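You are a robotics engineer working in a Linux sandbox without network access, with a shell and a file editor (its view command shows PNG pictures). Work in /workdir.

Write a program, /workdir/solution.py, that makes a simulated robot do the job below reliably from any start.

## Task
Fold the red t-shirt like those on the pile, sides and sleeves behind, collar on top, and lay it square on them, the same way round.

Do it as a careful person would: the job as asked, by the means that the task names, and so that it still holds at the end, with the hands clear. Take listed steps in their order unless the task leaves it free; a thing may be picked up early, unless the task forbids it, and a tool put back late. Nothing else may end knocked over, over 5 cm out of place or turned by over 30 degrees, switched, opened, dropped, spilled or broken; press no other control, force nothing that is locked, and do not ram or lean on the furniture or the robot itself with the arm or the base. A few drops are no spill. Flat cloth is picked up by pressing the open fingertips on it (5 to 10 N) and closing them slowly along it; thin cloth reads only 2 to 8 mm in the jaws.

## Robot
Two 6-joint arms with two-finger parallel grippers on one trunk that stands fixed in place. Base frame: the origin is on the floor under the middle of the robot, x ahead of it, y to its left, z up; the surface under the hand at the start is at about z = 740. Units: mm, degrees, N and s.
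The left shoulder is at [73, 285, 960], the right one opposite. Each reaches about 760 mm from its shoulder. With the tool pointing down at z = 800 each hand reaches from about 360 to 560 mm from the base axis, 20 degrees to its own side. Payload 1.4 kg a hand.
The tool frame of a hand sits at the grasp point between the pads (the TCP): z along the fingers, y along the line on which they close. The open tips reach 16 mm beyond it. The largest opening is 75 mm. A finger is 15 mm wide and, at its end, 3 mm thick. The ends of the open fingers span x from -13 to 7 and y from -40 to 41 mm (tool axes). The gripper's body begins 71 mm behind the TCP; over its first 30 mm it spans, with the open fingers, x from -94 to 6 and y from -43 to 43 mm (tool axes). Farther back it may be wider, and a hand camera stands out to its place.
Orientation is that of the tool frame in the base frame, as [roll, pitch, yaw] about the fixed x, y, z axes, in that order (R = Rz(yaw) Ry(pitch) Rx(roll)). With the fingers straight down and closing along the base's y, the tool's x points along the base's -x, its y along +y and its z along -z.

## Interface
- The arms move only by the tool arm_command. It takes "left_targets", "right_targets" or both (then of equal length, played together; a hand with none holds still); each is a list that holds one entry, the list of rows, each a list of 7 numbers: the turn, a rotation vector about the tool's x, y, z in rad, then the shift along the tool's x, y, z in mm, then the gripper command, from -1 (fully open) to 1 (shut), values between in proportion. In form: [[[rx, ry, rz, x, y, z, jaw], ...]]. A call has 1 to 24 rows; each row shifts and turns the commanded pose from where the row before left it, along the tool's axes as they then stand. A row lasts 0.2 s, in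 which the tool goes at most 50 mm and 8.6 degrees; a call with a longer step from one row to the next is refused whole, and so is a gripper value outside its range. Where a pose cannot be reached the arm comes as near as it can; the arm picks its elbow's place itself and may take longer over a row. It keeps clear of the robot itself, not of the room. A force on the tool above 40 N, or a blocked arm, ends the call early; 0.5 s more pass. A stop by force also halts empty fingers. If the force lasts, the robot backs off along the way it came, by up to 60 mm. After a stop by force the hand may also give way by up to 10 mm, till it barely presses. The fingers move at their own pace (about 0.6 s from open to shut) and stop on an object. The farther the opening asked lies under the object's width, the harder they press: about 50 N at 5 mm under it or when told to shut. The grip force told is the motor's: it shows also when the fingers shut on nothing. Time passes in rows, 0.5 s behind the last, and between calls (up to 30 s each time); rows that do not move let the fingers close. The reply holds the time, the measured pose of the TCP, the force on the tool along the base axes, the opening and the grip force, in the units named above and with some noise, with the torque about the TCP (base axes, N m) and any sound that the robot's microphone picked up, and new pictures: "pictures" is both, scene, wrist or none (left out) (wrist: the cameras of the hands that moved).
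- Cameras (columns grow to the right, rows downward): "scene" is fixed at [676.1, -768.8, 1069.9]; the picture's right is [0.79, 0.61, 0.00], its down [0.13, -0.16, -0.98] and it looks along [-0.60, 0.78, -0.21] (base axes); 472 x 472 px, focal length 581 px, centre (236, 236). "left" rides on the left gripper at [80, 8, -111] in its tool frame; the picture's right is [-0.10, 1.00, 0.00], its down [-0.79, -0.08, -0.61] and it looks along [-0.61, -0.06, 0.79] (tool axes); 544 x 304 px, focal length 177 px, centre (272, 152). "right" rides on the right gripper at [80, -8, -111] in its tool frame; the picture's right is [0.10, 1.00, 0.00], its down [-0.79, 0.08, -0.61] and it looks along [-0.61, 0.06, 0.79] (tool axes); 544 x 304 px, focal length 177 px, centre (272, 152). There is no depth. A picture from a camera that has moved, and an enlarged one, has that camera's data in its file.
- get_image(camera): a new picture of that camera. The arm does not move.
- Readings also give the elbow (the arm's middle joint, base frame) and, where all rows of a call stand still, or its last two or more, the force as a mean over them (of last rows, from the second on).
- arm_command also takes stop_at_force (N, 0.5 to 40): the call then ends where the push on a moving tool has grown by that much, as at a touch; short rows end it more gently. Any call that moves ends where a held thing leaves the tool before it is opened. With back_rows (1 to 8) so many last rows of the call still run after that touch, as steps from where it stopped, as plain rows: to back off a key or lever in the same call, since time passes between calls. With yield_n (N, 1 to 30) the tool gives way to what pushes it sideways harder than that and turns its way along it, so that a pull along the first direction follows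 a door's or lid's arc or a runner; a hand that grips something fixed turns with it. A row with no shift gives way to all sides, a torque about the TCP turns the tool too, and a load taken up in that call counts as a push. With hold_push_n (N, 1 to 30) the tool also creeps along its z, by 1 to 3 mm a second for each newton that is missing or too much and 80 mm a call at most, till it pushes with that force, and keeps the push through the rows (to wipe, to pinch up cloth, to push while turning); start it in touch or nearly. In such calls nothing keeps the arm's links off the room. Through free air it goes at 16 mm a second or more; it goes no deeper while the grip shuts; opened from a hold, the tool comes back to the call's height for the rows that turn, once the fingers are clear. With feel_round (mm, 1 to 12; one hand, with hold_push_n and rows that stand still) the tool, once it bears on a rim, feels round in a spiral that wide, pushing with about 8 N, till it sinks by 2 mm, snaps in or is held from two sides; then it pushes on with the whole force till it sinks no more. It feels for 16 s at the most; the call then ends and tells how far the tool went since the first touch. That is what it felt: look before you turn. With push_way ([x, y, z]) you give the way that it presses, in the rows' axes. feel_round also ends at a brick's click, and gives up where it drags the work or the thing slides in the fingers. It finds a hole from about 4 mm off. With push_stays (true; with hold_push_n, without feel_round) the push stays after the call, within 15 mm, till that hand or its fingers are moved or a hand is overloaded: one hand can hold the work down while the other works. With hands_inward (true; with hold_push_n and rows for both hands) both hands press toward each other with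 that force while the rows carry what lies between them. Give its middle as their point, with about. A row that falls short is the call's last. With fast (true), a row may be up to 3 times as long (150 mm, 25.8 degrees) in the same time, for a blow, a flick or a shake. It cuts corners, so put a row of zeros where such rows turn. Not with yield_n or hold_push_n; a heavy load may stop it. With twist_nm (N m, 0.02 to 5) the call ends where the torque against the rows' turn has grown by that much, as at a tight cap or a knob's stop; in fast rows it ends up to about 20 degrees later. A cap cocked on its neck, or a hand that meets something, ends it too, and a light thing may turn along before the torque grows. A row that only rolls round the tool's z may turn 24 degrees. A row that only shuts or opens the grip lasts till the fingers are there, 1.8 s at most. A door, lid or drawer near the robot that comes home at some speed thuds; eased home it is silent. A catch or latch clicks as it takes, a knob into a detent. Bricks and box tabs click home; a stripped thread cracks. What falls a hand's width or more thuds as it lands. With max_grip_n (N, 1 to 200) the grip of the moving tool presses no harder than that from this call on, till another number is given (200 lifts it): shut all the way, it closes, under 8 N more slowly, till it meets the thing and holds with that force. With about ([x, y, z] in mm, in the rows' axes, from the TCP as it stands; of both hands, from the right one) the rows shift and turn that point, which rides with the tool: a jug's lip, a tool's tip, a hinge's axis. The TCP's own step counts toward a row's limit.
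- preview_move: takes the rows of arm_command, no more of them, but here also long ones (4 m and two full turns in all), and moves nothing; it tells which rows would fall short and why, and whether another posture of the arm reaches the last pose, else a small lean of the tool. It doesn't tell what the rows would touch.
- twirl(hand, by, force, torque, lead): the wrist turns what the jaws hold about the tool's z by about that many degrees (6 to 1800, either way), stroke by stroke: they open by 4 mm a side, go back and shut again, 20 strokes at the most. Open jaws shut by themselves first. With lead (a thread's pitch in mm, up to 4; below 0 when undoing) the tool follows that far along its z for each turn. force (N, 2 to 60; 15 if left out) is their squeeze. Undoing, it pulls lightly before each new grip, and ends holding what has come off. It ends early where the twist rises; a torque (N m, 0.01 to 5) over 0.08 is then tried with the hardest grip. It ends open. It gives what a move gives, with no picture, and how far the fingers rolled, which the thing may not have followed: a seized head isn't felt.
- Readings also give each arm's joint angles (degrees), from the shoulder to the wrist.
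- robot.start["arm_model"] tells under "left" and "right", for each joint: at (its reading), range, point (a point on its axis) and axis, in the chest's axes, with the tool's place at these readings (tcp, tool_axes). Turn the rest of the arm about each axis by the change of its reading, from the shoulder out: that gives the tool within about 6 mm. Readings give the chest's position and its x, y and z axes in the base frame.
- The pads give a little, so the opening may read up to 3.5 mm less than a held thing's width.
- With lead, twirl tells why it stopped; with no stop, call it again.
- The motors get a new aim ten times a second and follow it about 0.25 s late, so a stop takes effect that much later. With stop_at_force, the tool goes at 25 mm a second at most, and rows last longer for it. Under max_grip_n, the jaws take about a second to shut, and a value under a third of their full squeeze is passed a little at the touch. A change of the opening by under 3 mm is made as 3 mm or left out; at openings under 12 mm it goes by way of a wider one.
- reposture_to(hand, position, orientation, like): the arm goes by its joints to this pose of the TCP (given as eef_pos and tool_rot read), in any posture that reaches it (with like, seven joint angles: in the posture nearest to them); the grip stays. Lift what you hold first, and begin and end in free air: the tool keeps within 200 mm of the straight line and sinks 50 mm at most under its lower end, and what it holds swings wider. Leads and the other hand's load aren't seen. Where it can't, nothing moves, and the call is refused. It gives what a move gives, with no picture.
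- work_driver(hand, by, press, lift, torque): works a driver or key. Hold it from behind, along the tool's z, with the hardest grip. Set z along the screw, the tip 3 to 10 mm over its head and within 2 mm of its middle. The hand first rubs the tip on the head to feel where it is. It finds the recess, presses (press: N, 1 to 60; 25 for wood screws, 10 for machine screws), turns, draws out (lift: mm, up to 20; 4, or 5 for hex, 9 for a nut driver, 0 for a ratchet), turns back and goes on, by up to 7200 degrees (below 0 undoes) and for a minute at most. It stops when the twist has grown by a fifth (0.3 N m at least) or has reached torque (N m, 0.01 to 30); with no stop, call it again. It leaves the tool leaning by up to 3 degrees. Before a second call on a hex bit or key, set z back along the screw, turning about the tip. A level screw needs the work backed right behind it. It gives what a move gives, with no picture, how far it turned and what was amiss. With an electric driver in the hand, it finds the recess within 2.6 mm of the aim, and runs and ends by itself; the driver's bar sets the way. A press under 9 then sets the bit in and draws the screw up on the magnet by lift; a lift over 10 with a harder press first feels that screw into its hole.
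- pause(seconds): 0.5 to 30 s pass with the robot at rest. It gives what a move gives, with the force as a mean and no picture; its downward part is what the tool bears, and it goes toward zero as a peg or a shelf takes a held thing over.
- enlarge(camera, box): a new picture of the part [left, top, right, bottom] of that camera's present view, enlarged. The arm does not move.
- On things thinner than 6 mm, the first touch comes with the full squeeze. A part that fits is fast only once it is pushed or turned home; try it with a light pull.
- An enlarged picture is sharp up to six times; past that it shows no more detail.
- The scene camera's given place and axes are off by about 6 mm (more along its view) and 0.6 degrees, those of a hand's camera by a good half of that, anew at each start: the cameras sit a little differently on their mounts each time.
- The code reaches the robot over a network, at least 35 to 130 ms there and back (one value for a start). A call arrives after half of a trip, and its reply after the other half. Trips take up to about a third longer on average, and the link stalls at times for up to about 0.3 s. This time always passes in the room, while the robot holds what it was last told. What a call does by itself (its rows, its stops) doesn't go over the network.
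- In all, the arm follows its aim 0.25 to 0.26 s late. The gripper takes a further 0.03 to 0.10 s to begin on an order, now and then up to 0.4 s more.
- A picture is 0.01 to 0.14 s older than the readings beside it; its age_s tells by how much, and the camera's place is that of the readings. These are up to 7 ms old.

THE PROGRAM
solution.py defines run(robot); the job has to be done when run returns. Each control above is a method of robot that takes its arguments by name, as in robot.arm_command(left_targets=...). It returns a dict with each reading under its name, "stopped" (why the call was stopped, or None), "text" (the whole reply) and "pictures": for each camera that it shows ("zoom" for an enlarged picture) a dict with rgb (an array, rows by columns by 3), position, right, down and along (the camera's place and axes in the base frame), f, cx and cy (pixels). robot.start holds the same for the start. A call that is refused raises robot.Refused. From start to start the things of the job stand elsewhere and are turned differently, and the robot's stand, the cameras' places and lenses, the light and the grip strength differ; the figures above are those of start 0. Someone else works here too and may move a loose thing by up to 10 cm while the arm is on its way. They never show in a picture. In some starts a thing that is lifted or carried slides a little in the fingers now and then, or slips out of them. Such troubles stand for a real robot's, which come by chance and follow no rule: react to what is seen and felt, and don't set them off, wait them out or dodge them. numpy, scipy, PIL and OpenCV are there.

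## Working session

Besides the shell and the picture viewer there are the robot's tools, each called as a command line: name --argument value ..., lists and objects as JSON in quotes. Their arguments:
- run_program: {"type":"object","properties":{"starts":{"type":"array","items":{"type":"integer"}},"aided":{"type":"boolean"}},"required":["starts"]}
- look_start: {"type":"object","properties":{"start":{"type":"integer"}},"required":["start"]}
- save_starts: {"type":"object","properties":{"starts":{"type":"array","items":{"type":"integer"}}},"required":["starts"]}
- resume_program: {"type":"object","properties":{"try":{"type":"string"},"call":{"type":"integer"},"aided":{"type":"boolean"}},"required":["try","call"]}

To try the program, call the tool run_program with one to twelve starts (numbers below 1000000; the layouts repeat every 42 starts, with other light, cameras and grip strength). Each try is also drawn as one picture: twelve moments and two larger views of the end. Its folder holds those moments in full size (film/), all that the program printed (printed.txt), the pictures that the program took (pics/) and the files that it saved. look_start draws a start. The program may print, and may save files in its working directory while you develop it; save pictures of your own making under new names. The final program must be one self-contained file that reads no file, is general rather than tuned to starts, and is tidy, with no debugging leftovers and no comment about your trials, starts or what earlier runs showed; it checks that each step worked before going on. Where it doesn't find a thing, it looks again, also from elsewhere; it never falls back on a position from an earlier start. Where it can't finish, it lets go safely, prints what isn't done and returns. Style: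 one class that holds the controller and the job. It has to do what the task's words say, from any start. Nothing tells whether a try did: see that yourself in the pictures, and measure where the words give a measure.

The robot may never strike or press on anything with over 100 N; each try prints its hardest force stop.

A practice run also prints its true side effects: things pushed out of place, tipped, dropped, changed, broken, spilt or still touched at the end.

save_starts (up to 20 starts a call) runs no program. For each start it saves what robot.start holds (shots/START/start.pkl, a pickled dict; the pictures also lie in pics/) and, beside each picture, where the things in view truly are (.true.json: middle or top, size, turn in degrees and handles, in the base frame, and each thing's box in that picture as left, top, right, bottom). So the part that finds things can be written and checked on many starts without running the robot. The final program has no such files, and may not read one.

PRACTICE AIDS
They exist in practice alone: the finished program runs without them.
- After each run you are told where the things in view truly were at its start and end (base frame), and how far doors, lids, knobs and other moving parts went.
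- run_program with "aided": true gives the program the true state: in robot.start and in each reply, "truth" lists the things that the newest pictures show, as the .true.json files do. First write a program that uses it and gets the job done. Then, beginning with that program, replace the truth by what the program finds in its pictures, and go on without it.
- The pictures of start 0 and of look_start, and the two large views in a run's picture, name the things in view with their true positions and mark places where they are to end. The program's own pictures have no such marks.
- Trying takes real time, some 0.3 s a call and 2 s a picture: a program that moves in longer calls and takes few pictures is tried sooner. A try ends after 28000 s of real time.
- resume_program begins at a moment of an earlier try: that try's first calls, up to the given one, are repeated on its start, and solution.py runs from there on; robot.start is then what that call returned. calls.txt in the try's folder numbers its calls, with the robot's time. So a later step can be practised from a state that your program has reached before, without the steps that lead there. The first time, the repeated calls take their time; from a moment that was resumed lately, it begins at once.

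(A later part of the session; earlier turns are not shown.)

```bash
cd /workdir; sed -n 760,1030p dev/core.py; cat dev/lab.py; cat dev/exp23.py
```

```text
        self.jaw["left"] = 56.0
        self.swing({"left": self.solve("left", level(HANG, height) - 175 * heading(toward), tool(toward, lean))})

    def sight_low_tip(self, near=None):
        """The left camera's place and its ray to the low tip of the hanging shirt, once that is at rest."""
        last = np.zeros(3)
        for _ in range(7):
            view = self.snap("left")
            ray = lowest_ray(view, near)
            if ray is None:
                raise Setback("no shirt hangs from the right hand")
            if np.linalg.norm(ray - last) < 0.015:
                break
            last = ray
            self.call("pause", seconds=0.5)
        return view.eye, unit(ray)

    def catch_low_tip(self):
        """Let the shirt hang from the right hand and take its lowest corner with the left."""
        self.swing({"right": self.solve("right", HANG, tool(15, 90))}, gently=True)
        for _ in range(3):
            above = self.sight_low_tip()
            self.watch_post(1020.0, 85.0)
            tip = crossing(*zip(above, self.sight_low_tip(above[1])))
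            if np.linalg.norm(tip - level(HANG, 980)) < 170:
                axes = tool(bearing("left", tip), 90)
                self.travel({"left": [(tip + ahead * axes[:, 2] + up * UP, axes) for ahead, up in ((-95, -10), (-30, -20))]})
                self.travel({"left": [(tip + 22 * axes[:, 2] + 13 * UP, axes)]})
                self.jaws({"left": 0.0})
                if self.holds("left"):
                    return
            self.watch_post()
        raise Setback("the left hand does not catch the hanging shirt")

    def place_for_shirt(self, x, angle, margin):
        """Where the neck is to lie, so that the left sleeve is clear of the pile."""
        edge = min(spot(self.pile, u, -PILE_HALF[1], 0)[1] for u in (-PILE_HALF[0], 0))
        return Place(vec(x, edge - margin, TABLE), angle)

    def spread(self):
        """Draw the shirt out on the table by the two corners held; gives where its neck should then lie."""
        neck = self.place_for_shirt(297, 36, 275)
        neck.middle[1] = min(neck.middle[1], -392)
        span = np.linalg.norm(self.pose("left")[0] - self.pose("right")[0]) + 18
        angle, roll = neck.angle - 48, {"left": 70, "right": -60}
        end = spot(neck, 414, 106, 0) - span / 2 * heading(angle + 90)
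        run = (end[0] - 208) / heading(angle)[0]

        def station(share, z, lean):
            return end - (1 - share) * run * heading(angle), angle, z, lean

        def go(*stations, **pace):
            self.travel({hand: [self.upright(hand, spot(Place(middle, a), 0, side * span / 2, TABLE + z + 4 * side),
                                             lean, roll[hand]) for middle, a, z, lean in stations]
                         for hand, side in SIDE.items()}, **pace)
            self.check_hold(*SIDE)

        go((vec(420, -290, 0), 0, 460, 75))
        go(station(0, 325, 30), gently=True)
        go(station(0.07, 265, 30), station(0.55, 135, 20), station(0.88, 48, 5), station(1, 22, 0), step=36)
        self.jaws({"left": 40.0, "right": 44.0})
        ways = {}
        for hand in SIDE:
            tip, axes = self.pose(hand)
            back = -35 * axes[:, 2] + 8 * UP if hand == "left" else 14 * heading(neck.angle - 70) + 10 * UP
            ways[hand] = [(tip + back, axes), (tip + 1.5 * back + 70 * UP, axes)]
        self.travel(ways, 25)
        return Place(spot(neck, 8, 30, TABLE), neck.angle - 3)

    # ---- Folding ----

    def survey(self, near, along, across):
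        """The patch that the shirt covers and whether its print shows, seen with the left hand out of the way."""
        self.jaw = {hand: 0.0 for hand in SIDE}
        self.swing({"left": self.solve("left", vec(380, 70, 1000), tool(-70, 25))})
        for points in (region(near, along, across, TABLE), area(vec(430, -420, 0), 220, 280, TABLE)):
            patch, face_up = shirt_patch(self.look("right", points), self.pile)
            if patch is not None:
                return patch, face_up
        raise Setback("the shirt is not to be seen on the table")

    def take_top(self, neck, across, near, far, stretch):
        """Pinch the cloth between near and far from the neck with both hands, so far to either side."""
        tips = {hand: spot(neck, (near + far) / 2, side * across, neck.middle[2] + 10 + 2 * side)
                for hand, side in SIDE.items()}
        spots = {"left": self.squarely("left", tips["left"], bearing("left", tips["left"]), 30),
                 "right": self.squarely("right", tips["right"], neck.angle - 65, -14)}
        self.pinch_firmly(spots, np.sign(far) * heading(neck.angle), abs(far - near))
        self.grips = {hand: (across + stretch, turn(UP, -neck.angle) @ axes) for hand, (_, axes) in spots.items()}

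    def carry(self, place, *stations, **pace):
        """Take the held top edge through stations, each so far along a place and so high over it."""
        self.travel({hand: [(spot(place, u, SIDE[hand] * v, place.middle[2] + z), turn(UP, place.angle) @ axes)
                            for u, z in stations] for hand, (v, axes) in self.grips.items()}, **pace)
        self.check_hold(*SIDE)

    def shake_out(self, neck, goal):
        """Lift the shirt by its shoulders and lay it flat, face down, with the neck at the goal."""
        self.take_top(neck, 132.0, 37.0, 83.0, 4.0)
        self.carry(neck, (105, 130), (190, 400), step=36)
        self.carry(goal, (414, 372), gently=True)
        self.carry(goal, (408, 322), (215, 172), (67, 70), step=33)
        self.carry(goal, (77, 20), (68, 14), step=18)
        for hand in SIDE:
            self.press(hand, 4.0, np.interp(range(11), [3, 9], [0, 60]), -22 * heading(goal.angle))
        self.travel({hand: [(self.pose(hand)[0] + 75 * UP, self.pose(hand)[1])] for hand in SIDE}, 25)

    def flatten(self, neck):
        """Shake the roughly spread shirt out till it lies flat; gives its neck and where to pinch the sleeves."""
        patch, face_up = self.survey(neck, (-30, 220), (-220, 220))
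        neck, misfit = fit_edge(patch, top_edge(110, 238), neck)
        if misfit > 1.1:
            raise Setback("the shoulders do not show")
        if face_up:
            raise FaceUp("the shirt lies face up")
        goal = self.place_for_shirt(264, 20, 268)
        for _ in range(3):
            self.shake_out(neck, goal)
            patch, _ = self.survey(goal, (-30, 420), (-230, 230))
            neck, misfit = fit_edge(patch, body_outline(), goal)
            sleeves = {side: sleeve_spot(patch, neck, side) for side in (-1, 1)}
            if misfit < 1.8 and all(sleeves.values()) and fit_edge(patch, top_edge(66, 66), neck, 15, 6)[1] < 0.7:
                return neck, sleeves
            if misfit > 2.8:
                break
        raise Setback("the shirt does not lie flat")

    def turn_over(self, goal, axes, rise):
        """Take the cloth in the right hand along an arch, so high, to the goal."""
        tip, first = self.pose("right")
        spin = Rotation.from_matrix(first.T @ axes).as_rotvec()
        self.travel({"right": [(tip + (goal - tip) * (1 - np.cos(np.pi * t)) / 2 + rise * np.sin(np.pi * t) * UP,
                                first @ Rotation.from_rotvec(t * spin).as_matrix()) for t in np.linspace(0, 1, 7)[1:]]}, 33)
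        self.check_hold("right")

    def fold_side(self, neck, side, u, v):
        """Turn a side over onto the back by its sleeve, pinched at u, v, and smooth the sleeve out."""
        inward, axes = -side * heading(neck.angle + 90), tool(neck.angle, 0)
        self.pinch_firmly({"right": self.squarely("right", spot(neck, u, side * v, TABLE + 6), neck.angle)}, inward)
        root = v - 23
        goal = spot(neck, u - 8, side * (2 * STRIP_HALF - root + 18), TABLE + 23 + 3 * side)
        self.turn_over(goal, axes, 0.7 * (root - STRIP_HALF))
        short = np.clip(2 * (self.fold_edge(neck, side) - STRIP_HALF), 0, 60)
        self.travel({"right": [(goal + short * inward, axes)]}, 25)
        self.let_go({"right": 55 * inward}, 32.0, self.sleeve_rise)

    def fold_edge(self, neck, side):
        """How far from the middle line the fold lies that the right hand is making."""
        rgb, seen = chart(self.snap("right"), TABLE + 8)
        v = np.arange(50.0, 200)
        bare = sample(seen & ~is_red(rgb), neck, np.arange(60.0, 111, 5)[:, None], side * v) > 0.5
        bare = np.minimum(bare[:, :-6], bare[:, 6:])
        return np.median(v[bare.argmax(1)])

    def find_strip(self, near, length):
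        """Place of the folded strip's neck, midway between its sides."""
        patch, _ = self.survey(near, (-30, length), (-130, 150))
        neck, misfit = fit_edge(patch, top_edge(66, 66), near)
        right, left = side_edges(patch, neck, np.arange(40, 181, 20))
        if misfit > 1.2 or not 145 < np.median(right + left) < 225 or max(right + left) > 250:
            raise Setback("the sides are not folded in properly")
        return Place(spot(neck, 0, (left - right)[:3].mean() / 2, TABLE), neck.angle)

    def draw_near(self, neck):
        """Drag the collar end of the strip well into the left arm's reach; gives its new place."""
        tip = spot(neck, 40, 62, TABLE + 8)
        reach = level(tip - foot("left"), 0)
        if np.linalg.norm(reach) < 640 and tip[0] > 255:
            return neck
        shift = vec(275 - tip[0], max(-570 - reach[1], 0), 0)
        twist = -shift[1] / 5
        self.pinch_firmly({"right": self.squarely("right", tip, neck.angle - 90)}, heading(neck.angle))
        self.travel({"right": [(level(tip + shift, TABLE + 14), turn(UP, twist) @ self.pose("right")[1])]}, 20)
        self.let_go({"right": -20 * heading(neck.angle + twist)}, 40.0)
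        return self.find_strip(Place(neck.middle + shift, neck.angle + twist), 220)

    def lift_strip(self, neck):
        """Take the strip by its collar end and let it hang."""
        self.take_top(neck, GRIP_ACROSS, GRIP_FROM, GRIP_TO, 1.0)
        self.carry(neck, (85, 130), (150, DROP + 85), step=36)

    def lay_lower_half(self, touch=15, kind="C"):
        self.carry(self.pile, (touch + 10, DROP + 42), gently=True)
        self.call("pause", seconds=0.7)
        way = {"C": [(0, 4), (55, 24), (112, 62), (155, 115)], "S": [(0, 8), (55, 60), (120, 135)],
               "D": [(0, -2), (70, 14), (140, 48), (190, 100)]}[kind]
        self.carry(self.pile, *[(max(touch - back, -150), DROP - down) for back, down in way], (-148, DROP - 165), step=28)

    def lay_upper_half(self, end=40):
        self.carry(self.pile, (-140, 168), (-55, 140), (end - 27, 85), (end + 4, 48), (end, 30), step=28)

    def release(self, stroke=90):
        self.jaws({hand: 30.0 for hand in SIDE})
        ahead, poses = heading(self.pile.angle), {hand: self.pose(hand) for hand in SIDE}
        self.travel({hand: [(tip + stroke * ahead - 4 * UP, axes), (tip + (stroke + 25) * ahead - 100 * axes[:, 2], axes)]
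                     for hand, (tip, axes) in poses.items()}, 25)

    def lay_on_pile(self, neck):
        """Hang the strip over the pile, lay its lower half toward the robot and its upper half back over that."""
        self.lift_strip(neck)
        self.lay_lower_half()
        self.lay_upper_half()
        self.release()

    def pat(self):
        """Press the folded shirt flat with the open fingers."""
        self.rest("left")
        self.jaw["right"] = 70.0
        way = [(spot(self.pile, u, v, PILE_TOP + z), tool(self.pile.angle, 0))
               for u, v in ((20, 0), (-35, 0), (-88, -35), (-88, 35)) for z in (70, 12, 70)]
        self.swing({"right": self.solve("right", way[0][0] + 50 * UP, way[0][1])})
        self.travel({"right": way}, 30)

    def inspect(self):
        """Look whether the shirt lies square on the pile."""
        self.rest("right")
        view = self.look("left", area(self.pile.middle, 160, 150, PILE_TOP + 10))
        self.rest("left")
        return view

    # ---- The job ----

    def make_strip(self, basket):
        """Get the shirt out, flat and folded to a strip, beginning anew from a corner if a step fails."""
        toward, in_basket = -70, True
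        for _ in range(6):
            try:
                in_basket = in_basket and self.take_from_basket(basket)
                if not in_basket:
                    self.take_from_table(toward)
                    toward = 45
                self.catch_low_tip()
                in_basket = False
                neck, sleeves = self.flatten(self.spread())
                for side, (u, v) in sleeves.items():
                    self.fold_side(neck, side, u, v)
                return self.draw_near(self.find_strip(neck, 420))
            except Setback as setback:
                print(f"Beginning anew: {setback}.")
                toward = 120 if isinstance(setback, FaceUp) else toward
                self.set_down()
        raise Setback("the shirt would not fold")

    def work(self):
        """Do the job; where that cannot be, let go safely and say what is not done."""
        undone = ["the shirt is not folded on the pile"]
        try:
            self.pile = self.find_pile(self.calibrate() + vec(50, 0, 0))
            self.rest("left")
            home = self.find_basket(BASKET_ZONE)
            undone.append("the basket is not back in its place")
            basket = self.move_basket(home, ASIDE)
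            neck = self.make_strip(basket)
            self.rest("right")
            self.pile = self.find_pile(self.pile.middle)
            self.lay_on_pile(neck)
            undone.pop(0)
            self.inspect()
            self.move_basket(self.find_basket(basket), home)
            self.rest("right")
        except (Setback, self.robot.Refused) as trouble:
            print(f"Not done: {' and '.join(undone)} ({trouble}).")
            with suppress(Setback, self.robot.Refused):
                self.set_down()


def run(robot):
    ShirtFolder(robot).work()
"""logging, pictures and truth around the core class"""
import os,pickle,time,contextlib,traceback,sys
import core
from core import *
np.set_printoptions(precision=1,suppress=True,linewidth=220)
TAGS=dict(calibrate='cal',find_pile='pile',move_basket='basket',find_basket='basket',take_from_basket='heap',take_from_table='regrip',catch_low_tip='hang',spread='lay',flatten='first',shake_out='shake',fold_side='sleeve',find_strip='strip',draw_near='drag',lift_strip='lift',pat='pat',release='release',lay_lower_half='lower',lay_upper_half='upper',inspect='end',set_down='down')
class Lab(ShirtFolder):
    def __init__(s,robot):
        super().__init__(robot); s.n=0; s.np=0; s.tag='cal'; s.t0=time.time(); s.trace=open('trace.txt','w'); s.off=np.zeros(3); s.things={}; s.N=None
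        s.no=int(os.getcwd().split('start')[-1].split('_')[0]); s.dry=os.getcwd().startswith('/tmp'); s.note_truth()
        for m,t in TAGS.items():
            if hasattr(s,m): setattr(s,m,s.tagged(getattr(s,m),t))
        def fit(patch,edge,near,*a):
            M,m=fit_edge(patch,edge,near,*a)
            if not a:
                s.N=M; s.say('neck',s.local(near,M.middle)[:2],'%.1f misfit %.2f'%(M.angle,m),s.local(M,s.corners()))
                if s.tag=='strip': s.say('edges',*[e.astype(int) for e in side_edges(patch,M,[30,60,100,140,180,240,300,360])])
            return M,m
        core.fit_edge=fit
    def tagged(s,f,t):
        def g(*a,**k):
            s.tag=t; r=f(*a,**k)
            if t=='cal' and 'pile' in s.things: P=s.things['pile']; s.off=level(r-(np.array(P['centre'])-52*heading(P['yaw']+90)),0); s.say('off',s.off,s.error['left'][3:6],s.error['right'][3:6],s.gains['left'],s.gains['right'])
            if t=='pile' and 'pile' in s.things: P=s.things['pile']; s.say(r.middle,'%.0f'%r.angle,s.local(r,P['centre']+s.off),'%.1f'%(r.angle-P['yaw']-90))
            if t=='hang': s.say('caught',((s.corners()[0]-s.pose('left')[0])@s.pose('left')[1]).round(),'span %.0f'%np.linalg.norm(s.pose('left')[0]-s.pose('right')[0]))
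            if t=='shake': s.tag='flat'

            if t=='end':
                s.scene(area(s.pile.middle,150,150,790)); s.note()
                if 'shirt' in s.things: T=s.things['shirt']; s.say('box',s.local(s.pile,np.array(T['corners'])+s.off),T['top_z'],s.local(s.pile,s.things['pile']['centre']+s.off))
            return r
        return g
    def note_truth(s):
        for t in s.state.get('truth',[]):
            k={'red t-shirt':'shirt','shirt basket':'basket'}.get(t['name'],'pile' if t['centre'][2]>760 else 'low'); s.things[k]=t
    def call(s,name,**a):
        r=super().call(name,**a); s.n+=1; s.note_truth(); st=s.state; T=s.things.get('shirt',{})
        print(s.n,name[:3],s.tag,'%.1f %.0f'%(st['time'],time.time()-s.t0),*[x for h in SIDE for x in(h[0].upper(),s.pose(h)[0].round().astype(int).tolist(),st[h+'_contact_force'],st[h+'_opening'],st[h+'_grip_force'])],'|',T.get('own_corners'),T.get('neck'),T.get('lies_open'),r.get('stopped') or '',file=s.trace,flush=True)
        if r.get('stopped'): print('  stopped',s.tag,r['stopped'][:110])
        return r
    def snap(s,hand,points=None):
        v=super().snap(hand,points); s.np+=1
        if not s.dry:
            n=f'{s.np:02d}_{s.tag}'; cv2.imwrite(n+'.png',v.rgb[...,::-1])
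            pickle.dump(dict(view=v._asdict(),things=dict(s.things),off=s.off,hand=hand,pose={h:s.pose(h) for h in SIDE},q=s.joints(hand),error=s.error,jaw=dict(s.jaw),pile=s.pile and tuple(s.pile),N=s.N and tuple(s.N)),open(n+'.pkl','wb'))
        return v
    def scene(s,points):
        if s.dry: return
        p=s.robot.start['pictures']['scene']; v=View(p['rgb'],vec(*p['position']),np.array([p[k] for k in('right','down','along')]),p['f'],vec(p['cx'],p['cy']),None)
        uv=project(v,points); box=np.r_[np.clip(uv.min(0)-10,0,440),np.clip(uv.max(0)+10,30,472)]
        z=s.call('enlarge',camera='scene',box=[int(b) for b in box])['pictures']['zoom']; s.np+=1; cv2.imwrite(f'{s.np:02d}_{s.tag}_scene.png',z['rgb'][...,::-1])
    def say(s,*a): print('%.0f'%s.state['time'],s.tag,*a,flush=True)
    def corners(s):
        T=s.things.get('shirt'); return np.array(T['own_corners']+[T['neck']])+s.off if T else np.zeros((5,3))
    def press(s,h,push,op,*a):
        p0=s.pose(h)[0]; t=s.state['time']; w=super().press(h,push,op,*a); b=bearing(h,p0)
        s.say('open' if a else 'pinch',h[0],s.local(s.N,p0) if s.N else p0.round(),'slide',((s.pose(h)[0]-p0)@turn(UP,b)).round(),'r %.0f t %.1f'%(np.linalg.norm((p0-foot(h))[:2]),s.state['time']-t),s.state[h+'_opening'],s.state[h+'_grip_force']); return w
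    def local(s,P,p): return ((p-P.middle)@turn(UP,P.angle)).round().astype(int).tolist()
    def note(s): s.say(s.local(s.pile,np.array([s.pose(h)[0] for h in SIDE])),s.local(s.pile,s.corners()),[s.state[h+'_opening'] for h in SIDE])
    def follow(s,*a,**k):
        try: super().follow(*a,**k)
        except Setback as e: s.say('SHORT',e,s.state.get('text','')[:300]); raise
    def fold_edge(s,N,side):
        e=95. if s.dry else super().fold_edge(N,side); s.say('edge',e,s.local(N,s.pose('right')[0])); return e
def quiet(cls):
    def run(robot):
        with open('log.txt','w',buffering=1) as o, contextlib.redirect_stdout(o):
            try: cls(robot).job()
            except Exception: traceback.print_exc(file=o)
    return run
import sys; sys.path.insert(0,'/workdir/dev')
from lab import *
#      half rise order                      regrip stroke
PLAN={169:(93,2,'C15 S0 D45 C15',40),170:(96,-6,'S0 D45 C15 S0',20),171:(93,-6,'D45 C15 S0 D45',40),
      172:(96,2,'C15 D45 S0 C15',55),173:(93,2,'S0 C15 D45 S0',40),174:(96,-6,'D45 S0 C15 D45',20),
      175:(93,-6,'C15 T15 S0 C15',40),176:(96,2,'S0 T15 C15 S0',55),177:(93,2,'D45 T15 C15 D45',20),
      178:(96,-6,'C15 S0 T15 C15',40),179:(93,-6,'S0 C15 T15 S0',55),180:(93,-6,'C15 D45 T15 C15',40)}
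class Exp(Lab):
    def job(s):
        s.plan=PLAN[s.no]; s.say(s.plan); half,s.sleeve_rise,order,stroke=s.plan; core.STRIP_HALF=float(half); order=order.split()
        s.pile=s.find_pile(s.calibrate()+vec(50,0,0)); s.rest('left'); home=s.find_basket(BASKET_ZONE); basket=s.move_basket(home,ASIDE)
        s.take_from_basket(basket); s.catch_low_tip(); neck,patch=s.flatten(s.spread())
        for side in (-1,1): s.fold_side(neck,side,*(sleeve_spot(patch,neck,side) or (105,175)))
        neck=s.draw_near(s.find_strip(neck,420)); s.lift_strip(neck); P=s.pile
        for i,o in enumerate(order[:3]):
            if i: s.carry(P,(10,130),(0,300))
            s.land(o)
        s.release(); s.inspect(); s.tag='again'; s.N=P
        s.take_top(Place(level(P.middle,PILE_TOP+6),P.angle),GRIP_ACROSS,44.,96.,1.); s.carry(P,(40,130),(10,300)); s.land(order[3]); s.release(stroke); s.pat(); s.inspect()
    def land(s,o):
        P=s.pile; g=dict(s.grips); s.tag='lower'
        if o[0]=='T': s.grips={h:(v,turn(UP,-22*SIDE[h])@a) for h,(v,a) in g.items()}
        s.lay_lower_half(int(o[1:]),o[0].replace('T','C')); s.grips=g; s.say(o); s.note()
        if not s.dry: s.snap('right')
        s.lay_upper_half(); s.note(); T=s.things.get('shirt')
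        if not s.dry: s.say(o,'box',s.local(P,np.array(T['corners'])+s.off),T['top_z']); s.snap('right'); s.scene(area(P.middle,150,150,790))
    def call(s,name,**a):
        r=super().call(name,**a)
        if name=='pause' and s.tag=='lower' and not s.dry: s.snap('right'); s.say('hanging'); s.note()
        return r
    def find_strip(s,near,length):
        patch,_=s.survey(near,(-30,length),(-130,150)); neck,m=core.fit_edge(patch,top_edge(66,66),near); r,l=side_edges(patch,neck,[40,60,80]); mid=(l-r)/2
        return Place(spot(neck,0,mid.mean(),TABLE),neck.angle)
    def flatten(s,neck):
        patch,up=s.survey(neck,(-30,220),(-220,220)); neck,m=core.fit_edge(patch,top_edge(110,238),neck); goal=s.place_for_shirt(264,20,268)
        if m>1.1: raise Setback('shoulders')
        for i in range(2):
            s.shake_out(neck,goal); patch,_=s.survey(goal,(-30,420),(-230,230)); neck,m=core.fit_edge(patch,body_outline(),goal); k=core.fit_edge(patch,top_edge(66,66),neck,15,6)[1]; s.say('collar %.2f'%k)
            if m<1.5 and k<.55 or i: return neck,patch
run=quiet(Exp)
```

```bash
cd /workdir; grep -n "def shake_out" -A 16 dev/core22.py; grep -n "def carry" -A 14 dev/core22.py; grep -n "def take_top" -A 12 dev/core22.py; cat dev/exp22.py; ls runs/023_start169; cat tools/flap.py; cat tools/l23.py; cat tools/ch.py
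```

```text
854:    def shake_out(self, neck, goal):
855-        """Lift the shirt by its shoulders and lay it flat, face down, with the neck at the goal."""
856-        self.take_top(neck, 132.0, 37.0, 83.0, 4.0)
857-        self.carry((neck, 105, TABLE + 130), (goal, 200, TABLE + 400), step=36)
858-        self.carry((goal, 414, TABLE + 372), gently=True)
859-        self.carry((goal, 408, TABLE + 322), (goal, 215, TABLE + 172), (goal, 67, TABLE + 70), step=33)
860-        self.carry((goal, 77, TABLE + 20), (goal, 68, TABLE + 14), step=18)
861-        self.smooth_pleats(goal)
862-
863-    def smooth_pleats(self, goal):
864-        for hand in SIDE:
865-            self.press(hand, 4.0, np.interp(range(11), [3, 9], [0, 60]), -22 * heading(goal.angle))
866-        self.lift(*SIDE)
867-
868-    def flatten(self, neck):
869-        """Shake the roughly spread shirt out till it lies flat; gives its neck and where to pinch the sleeves."""
870-        patch, face_up = self.survey(neck, (-30, 220), (-220, 220))
842:    def carry(self, *stations, **pace):
843-        """Take the held top edge through stations: a place, how far along it, a height and the cloth's slant.
844-
845-        The left hand gives way along the cloth by the skew, and the right one draws it up as much.
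846-        """
847-        def pose(hand, place, u, z, slant=0.0):
848-            (v, axes), (ahead, down) = self.grips[hand], SIDE[hand] * self.skew * heading(90 - slant)[:2]
849-            return spot(place, u + ahead, SIDE[hand] * v, z - down), turn(UP, place.angle) @ axes
850-
851-        self.travel({hand: [pose(hand, *station) for station in stations] for hand in SIDE}, **pace)
852-        self.check_hold(*SIDE)
853-
854-    def shake_out(self, neck, goal):
855-        """Lift the shirt by its shoulders and lay it flat, face down, with the neck at the goal."""
856-        self.take_top(neck, 132.0, 37.0, 83.0, 4.0)
833:    def take_top(self, neck, across, near, far, stretch):
834-        """Pinch the cloth between near and far behind the neck with both hands, so far to either side."""
835-        tips = {hand: spot(neck, (near + far) / 2, side * across, TABLE + 10 + 2 * side) for hand, side in SIDE.items()}
836-        spots = {"left": self.squarely("left", tips["left"], bearing("left", tips["left"]), 30),
837-                 "right": self.squarely("right", tips["right"], neck.angle - 65, -14)}
838-        self.pinch_firmly(spots, heading(neck.angle), far - near)
839-        self.grips = {hand: (across + stretch, turn(UP, -neck.angle) @ axes) for hand, (_, axes) in spots.items()}
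840-        self.skew = 0.0
841-
842-    def carry(self, *stations, **pace):
843-        """Take the held top edge through stations: a place, how far along it, a height and the cloth's slant.
844-
845-        The left hand gives way along the cloth by the skew, and the right one draws it up as much.
import sys; sys.path.insert(0,'/workdir/dev')
from lab import *
#      unpinch hem  touch1 touch2 grip      end stroke rise
PLAN={157:(1,0,70,90,(68,8,60),42,90,0),158:(1,78,110,90,(68,8,60),42,90,0),159:(2,0,90,75,(68,8,60),42,90,-6),
      160:(1,78,90,75,(70,6,52),50,85,-6),161:(1,0,70,105,(70,6,52),50,85,0),162:(2,72,110,90,(68,8,60),42,90,-6),
      163:(1,0,110,90,(68,8,60),42,105,-6),164:(1,72,70,90,(70,6,52),50,100,0),165:(2,0,90,90,(70,6,52),50,85,-6),
      166:(1,78,90,105,(68,8,60),42,90,-6),167:(2,78,70,75,(68,8,60),42,105,0),168:(1,0,110,75,(68,8,60),42,90,0)}
class Exp(Lab):
    def job(s):
        s.plan=PLAN[s.no]; s.say(s.plan); s.U,HH,T1,T2,G,end,stroke,rise=s.plan; core.GRIP_ACROSS,core.GRIP_FROM,core.GRIP_TO=map(float,G); D=core.DROP=LENGTH+7-G[2]
        s.pile=s.find_pile(s.calibrate()+vec(50,0,0)); s.rest('left'); home=s.find_basket(BASKET_ZONE); basket=s.move_basket(home,ASIDE)
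        s.take_from_basket(basket); s.catch_low_tip(); neck,patch=s.flatten(s.spread())
        for side in (-1,1):
            if HH: s.fold_hem(neck,side,HH)
            s.fold_side(neck,side,*(sleeve_spot(patch,neck,side) or (105,175)))
        neck=s.draw_near(s.find_strip(neck,420)); s.lift_strip(neck); P=s.pile; top=P.middle[2]+D
        for i,t in enumerate((T1,T2)):
            if i: s.carry((P,-95,top-105),(P,-10,top-35),(P,100,top+25))
            s.hang_straight(); s.lay_lower_half(t); s.note()
            if not s.dry: s.snap('right'); s.scene(np.r_[area(P.middle,140,130,760),area(P.middle,140,130,950)])
        s.lay_upper_half(end,stroke,rise); s.inspect(); s.pat(); s.inspect()
    def find_strip(s,near,length):
        patch,_=s.survey(near,(-30,420),(-130,150)); neck,m=core.fit_edge(patch,top_edge(66,66),near); r,l=side_edges(patch,neck,[40,60,80]); mid=(l-r)/2
        return Place(spot(neck,0,mid.mean(),TABLE),neck.angle)
    def smooth_pleats(s,goal):
        if s.U==1: return super().smooth_pleats(goal)
        s.travel({h:[(level(s.pose(h)[0],TABLE+3+4*SIDE[h]),s.pose(h)[1])] for h in SIDE},10); s.say('down',[(s.pose(h)[0][2].round(),s.state[h+'_contact_force']) for h in SIDE])
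        rows={}
        for h in SIDE:
            d=(-22*heading(goal.angle)/6)@s.pose(h)[1]; dn=-6*UP@s.pose(h)[1]; rows[h]=[[0,0,0,*dn,1.]]+[[0,0,0,*d,1-2*o/WIDEST] for o in np.linspace(10,60,6)]; s.jaw[h]=60.
        s.send({h:np.array(r,float).tolist() for h,r in rows.items()}); s.say('opened',[(s.pose(h)[0][2].round(),s.state[h+'_contact_force']) for h in SIDE]); s.lift(*SIDE)
    def flatten(s,neck):
        patch,up=s.survey(neck,(-30,220),(-220,220)); neck,m=core.fit_edge(patch,top_edge(110,238),neck); goal=s.place_for_shirt(264,20,268)
        if m>1.1: raise Setback('shoulders')
        for i in range(2):
            s.shake_out(neck,goal); patch,_=s.survey(goal,(-30,420),(-230,230)); neck,m=core.fit_edge(patch,body_outline(),goal); k=core.fit_edge(patch,top_edge(66,66),neck,15,6)[1]; s.say('collar %.2f'%k)
            if m<1.5 and k<.5 or i: return neck,patch
            s.U=1
    def pat(s):
        s.tag='pat'; pile=s.pile; s.jaw['right']=70.; z=pile.middle[2]; way=[]
        for u,v in((20,0),(-35,0),(-88,-35),(-88,35)):
            way+=[(spot(pile,u,v,z+h),tool(pile.angle,0)) for h in(70,12,70)]
        s.swing({'right':s.solve('right',way[0][0]+50*UP,way[0][1])}); s.travel({'right':way},30)
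run=quiet(Exp)
01_cal.pkl
01_cal.png
02_cal.pkl
02_cal.png
03_cal.pkl
03_cal.png
04_cal.pkl
04_cal.png
05_cal.pkl
05_cal.png
06_cal.pkl
06_cal.png
07_cal.pkl
07_cal.png
08_cal.pkl
08_cal.png
09_cal.pkl
09_cal.png
10_cal.pkl
10_cal.png
11_cal.pkl
11_cal.png
12_cal.pkl
12_cal.png
13_pile.pkl
13_pile.png
14_basket.pkl
14_basket.png
15_basket.pkl
15_basket.png
16_heap.pkl
16_heap.png
17_hang.pkl
17_hang.png
18_hang.pkl
18_hang.png
19_hang.pkl
19_hang.png
20_hang.pkl
20_hang.png
21_first.pkl
21_first.png
22_flat.pkl
22_flat.png
23_sleeve.pkl
23_sleeve.png
24_sleeve.pkl
24_sleeve.png
25_strip.pkl
25_strip.png
26_strip.pkl
26_strip.png
27_lower.pkl
27_lower.png
28_lower.pkl
28_lower.png
29_upper.pkl
29_upper.png
30_upper_scene.png
31_lower.pkl
31_lower.png
32_lower.pkl
32_lower.png
33_upper.pkl
33_upper.png
34_upper_scene.png
35_lower.pkl
35_lower.png
36_lower.pkl
36_lower.png
37_upper.pkl
37_upper.png
38_upper_scene.png
39_end.pkl
39_end.png
40_end_scene.png
41_lower.pkl
41_lower.png
42_lower.pkl
42_lower.png
43_upper.pkl
43_upper.png
44_upper_scene.png
45_end.pkl
45_end.png
46_end_scene.png
calls.txt
film
film.png
log.txt
pics
printed.txt
solution.py
trace.txt
import sys,re,glob,numpy as np
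def rows(d):
    for l in open(d+'/trace.txt'):
        a=l.split(); m=re.search(r'L (\[.*?\]) (\[.*?\]) (\S+) (\S+) R (\[.*?\]) (\[.*?\]) (\S+) (\S+) \| (\[\[.*?\]\]) (\[.*?\])',l)
        if m: yield int(a[0]),a[2],float(a[3]),np.array(eval(m[1])),np.array(eval(m[5])),float(m[3]),float(m[7]),np.array(eval(m[9])),np.array(eval(m[10]))
if __name__=='__main__':
  tag=sys.argv[1]
  for d in sorted(sum((glob.glob(f'runs/{b}_*') for b in sys.argv[2:]),[])):
    out=[];seen=0
    for n,t,T,L,R,ol,orr,C,N in rows(d):
        if t==tag:
            seen=1
            if ol<45 and orr<45 and np.linalg.norm(L-R)<300:
                v=(L-R)*[1,1,0]; v=v/np.linalg.norm(v); u=np.array([v[1],-v[0],0]); m=(L+R)/2
                out.append('z%3d %3d:%4d,%4d'%(m[2]-740,np.linalg.norm(L-R),(N-m)@u,(N-m)[2]))
        elif seen: break
    print(d[5:8],d[-3:],' | '.join(out[-9:]))
import sys,re
for s in sys.argv[2:]:
    L=open(f'/workdir/runs/{sys.argv[1]}_start{s}/log.txt').read().split('\n'); print('==',s,L[0][6:])
    for i,l in enumerate(L):
        l=re.sub(r', ',',',l)
        if re.search('misfit',l): print('  ',l.split(' [[')[0][:60],L[i+1][4:] if re.search('collar|edges',L[i+1]) else '')
        elif re.search('SHORT|Setback|Error|stopped',l): print('  ',l[:150])
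        elif ' box ' in l: print('  ',l[:110])
        elif re.search(r'lower [CSDT]\d',l):
            m=re.sub(r', ',',',L[i+1]).split(' ')[3]; h=re.sub(r', ',',',L[i-1]).split(' ')[3]; h=eval(h); m=eval(m)
            print('  ',l,'hang',h[:2],'sl',h[2][1],h[3][1],'land',m[:2])
"""charts of saved views: ch.py cols scale files"""
import sys,pickle; sys.path[:0]=['/workdir/dev','/workdir/tools']
from core import *
def load(f):
    d=pickle.load(open(f.replace('.png','.pkl'),'rb')); d['view']=View(**d['view']); return d
def px(p): return (int(p[0]-CHART_ORIGIN[0]),int(p[1]-CHART_ORIGIN[1]))
def crop(im,x=(190,740),y=(-640,-100)): return np.ascontiguousarray(im[y[0]+1060:y[1]+1060,x[0]-100:x[1]-100].transpose(1,0,2)[::-1,::-1,::-1])
def grid(ims,cols,scale,names=None):
    ims=[cv2.resize(i,None,fx=scale,fy=scale,interpolation=cv2.INTER_AREA) for i in ims]
    if names:
        for i,n in zip(ims,names): cv2.putText(i,n,(3,13),0,.45,(0,255,255),1)
    ims+=[0*ims[0]]*(-len(ims)%cols); cv2.imwrite('/workdir/view/m.jpg',np.vstack([np.hstack(ims[i:i+cols]) for i in range(0,len(ims),cols)]),[1,88])
def name(f): return f.split('start')[-1][:-4]
if __name__=='__main__':
    ims=[]
    for f in sys.argv[3:]:
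        d=load(f); end='_end' in f or '_pile' in f; rgb=chart(d['view'],800 if end else TABLE+4)[0]; T=d['things'].get('shirt')
        if T:
            for c in T['own_corners']+[T['neck']]: cv2.circle(rgb,px(np.array(c)+d['off']),3,(0,255,0),1)
        ims.append(crop(rgb,(190,550),(-220,160)) if end else crop(rgb))
    grid(ims,int(sys.argv[1]),float(sys.argv[2]),[name(f) for f in sys.argv[3:]])
```

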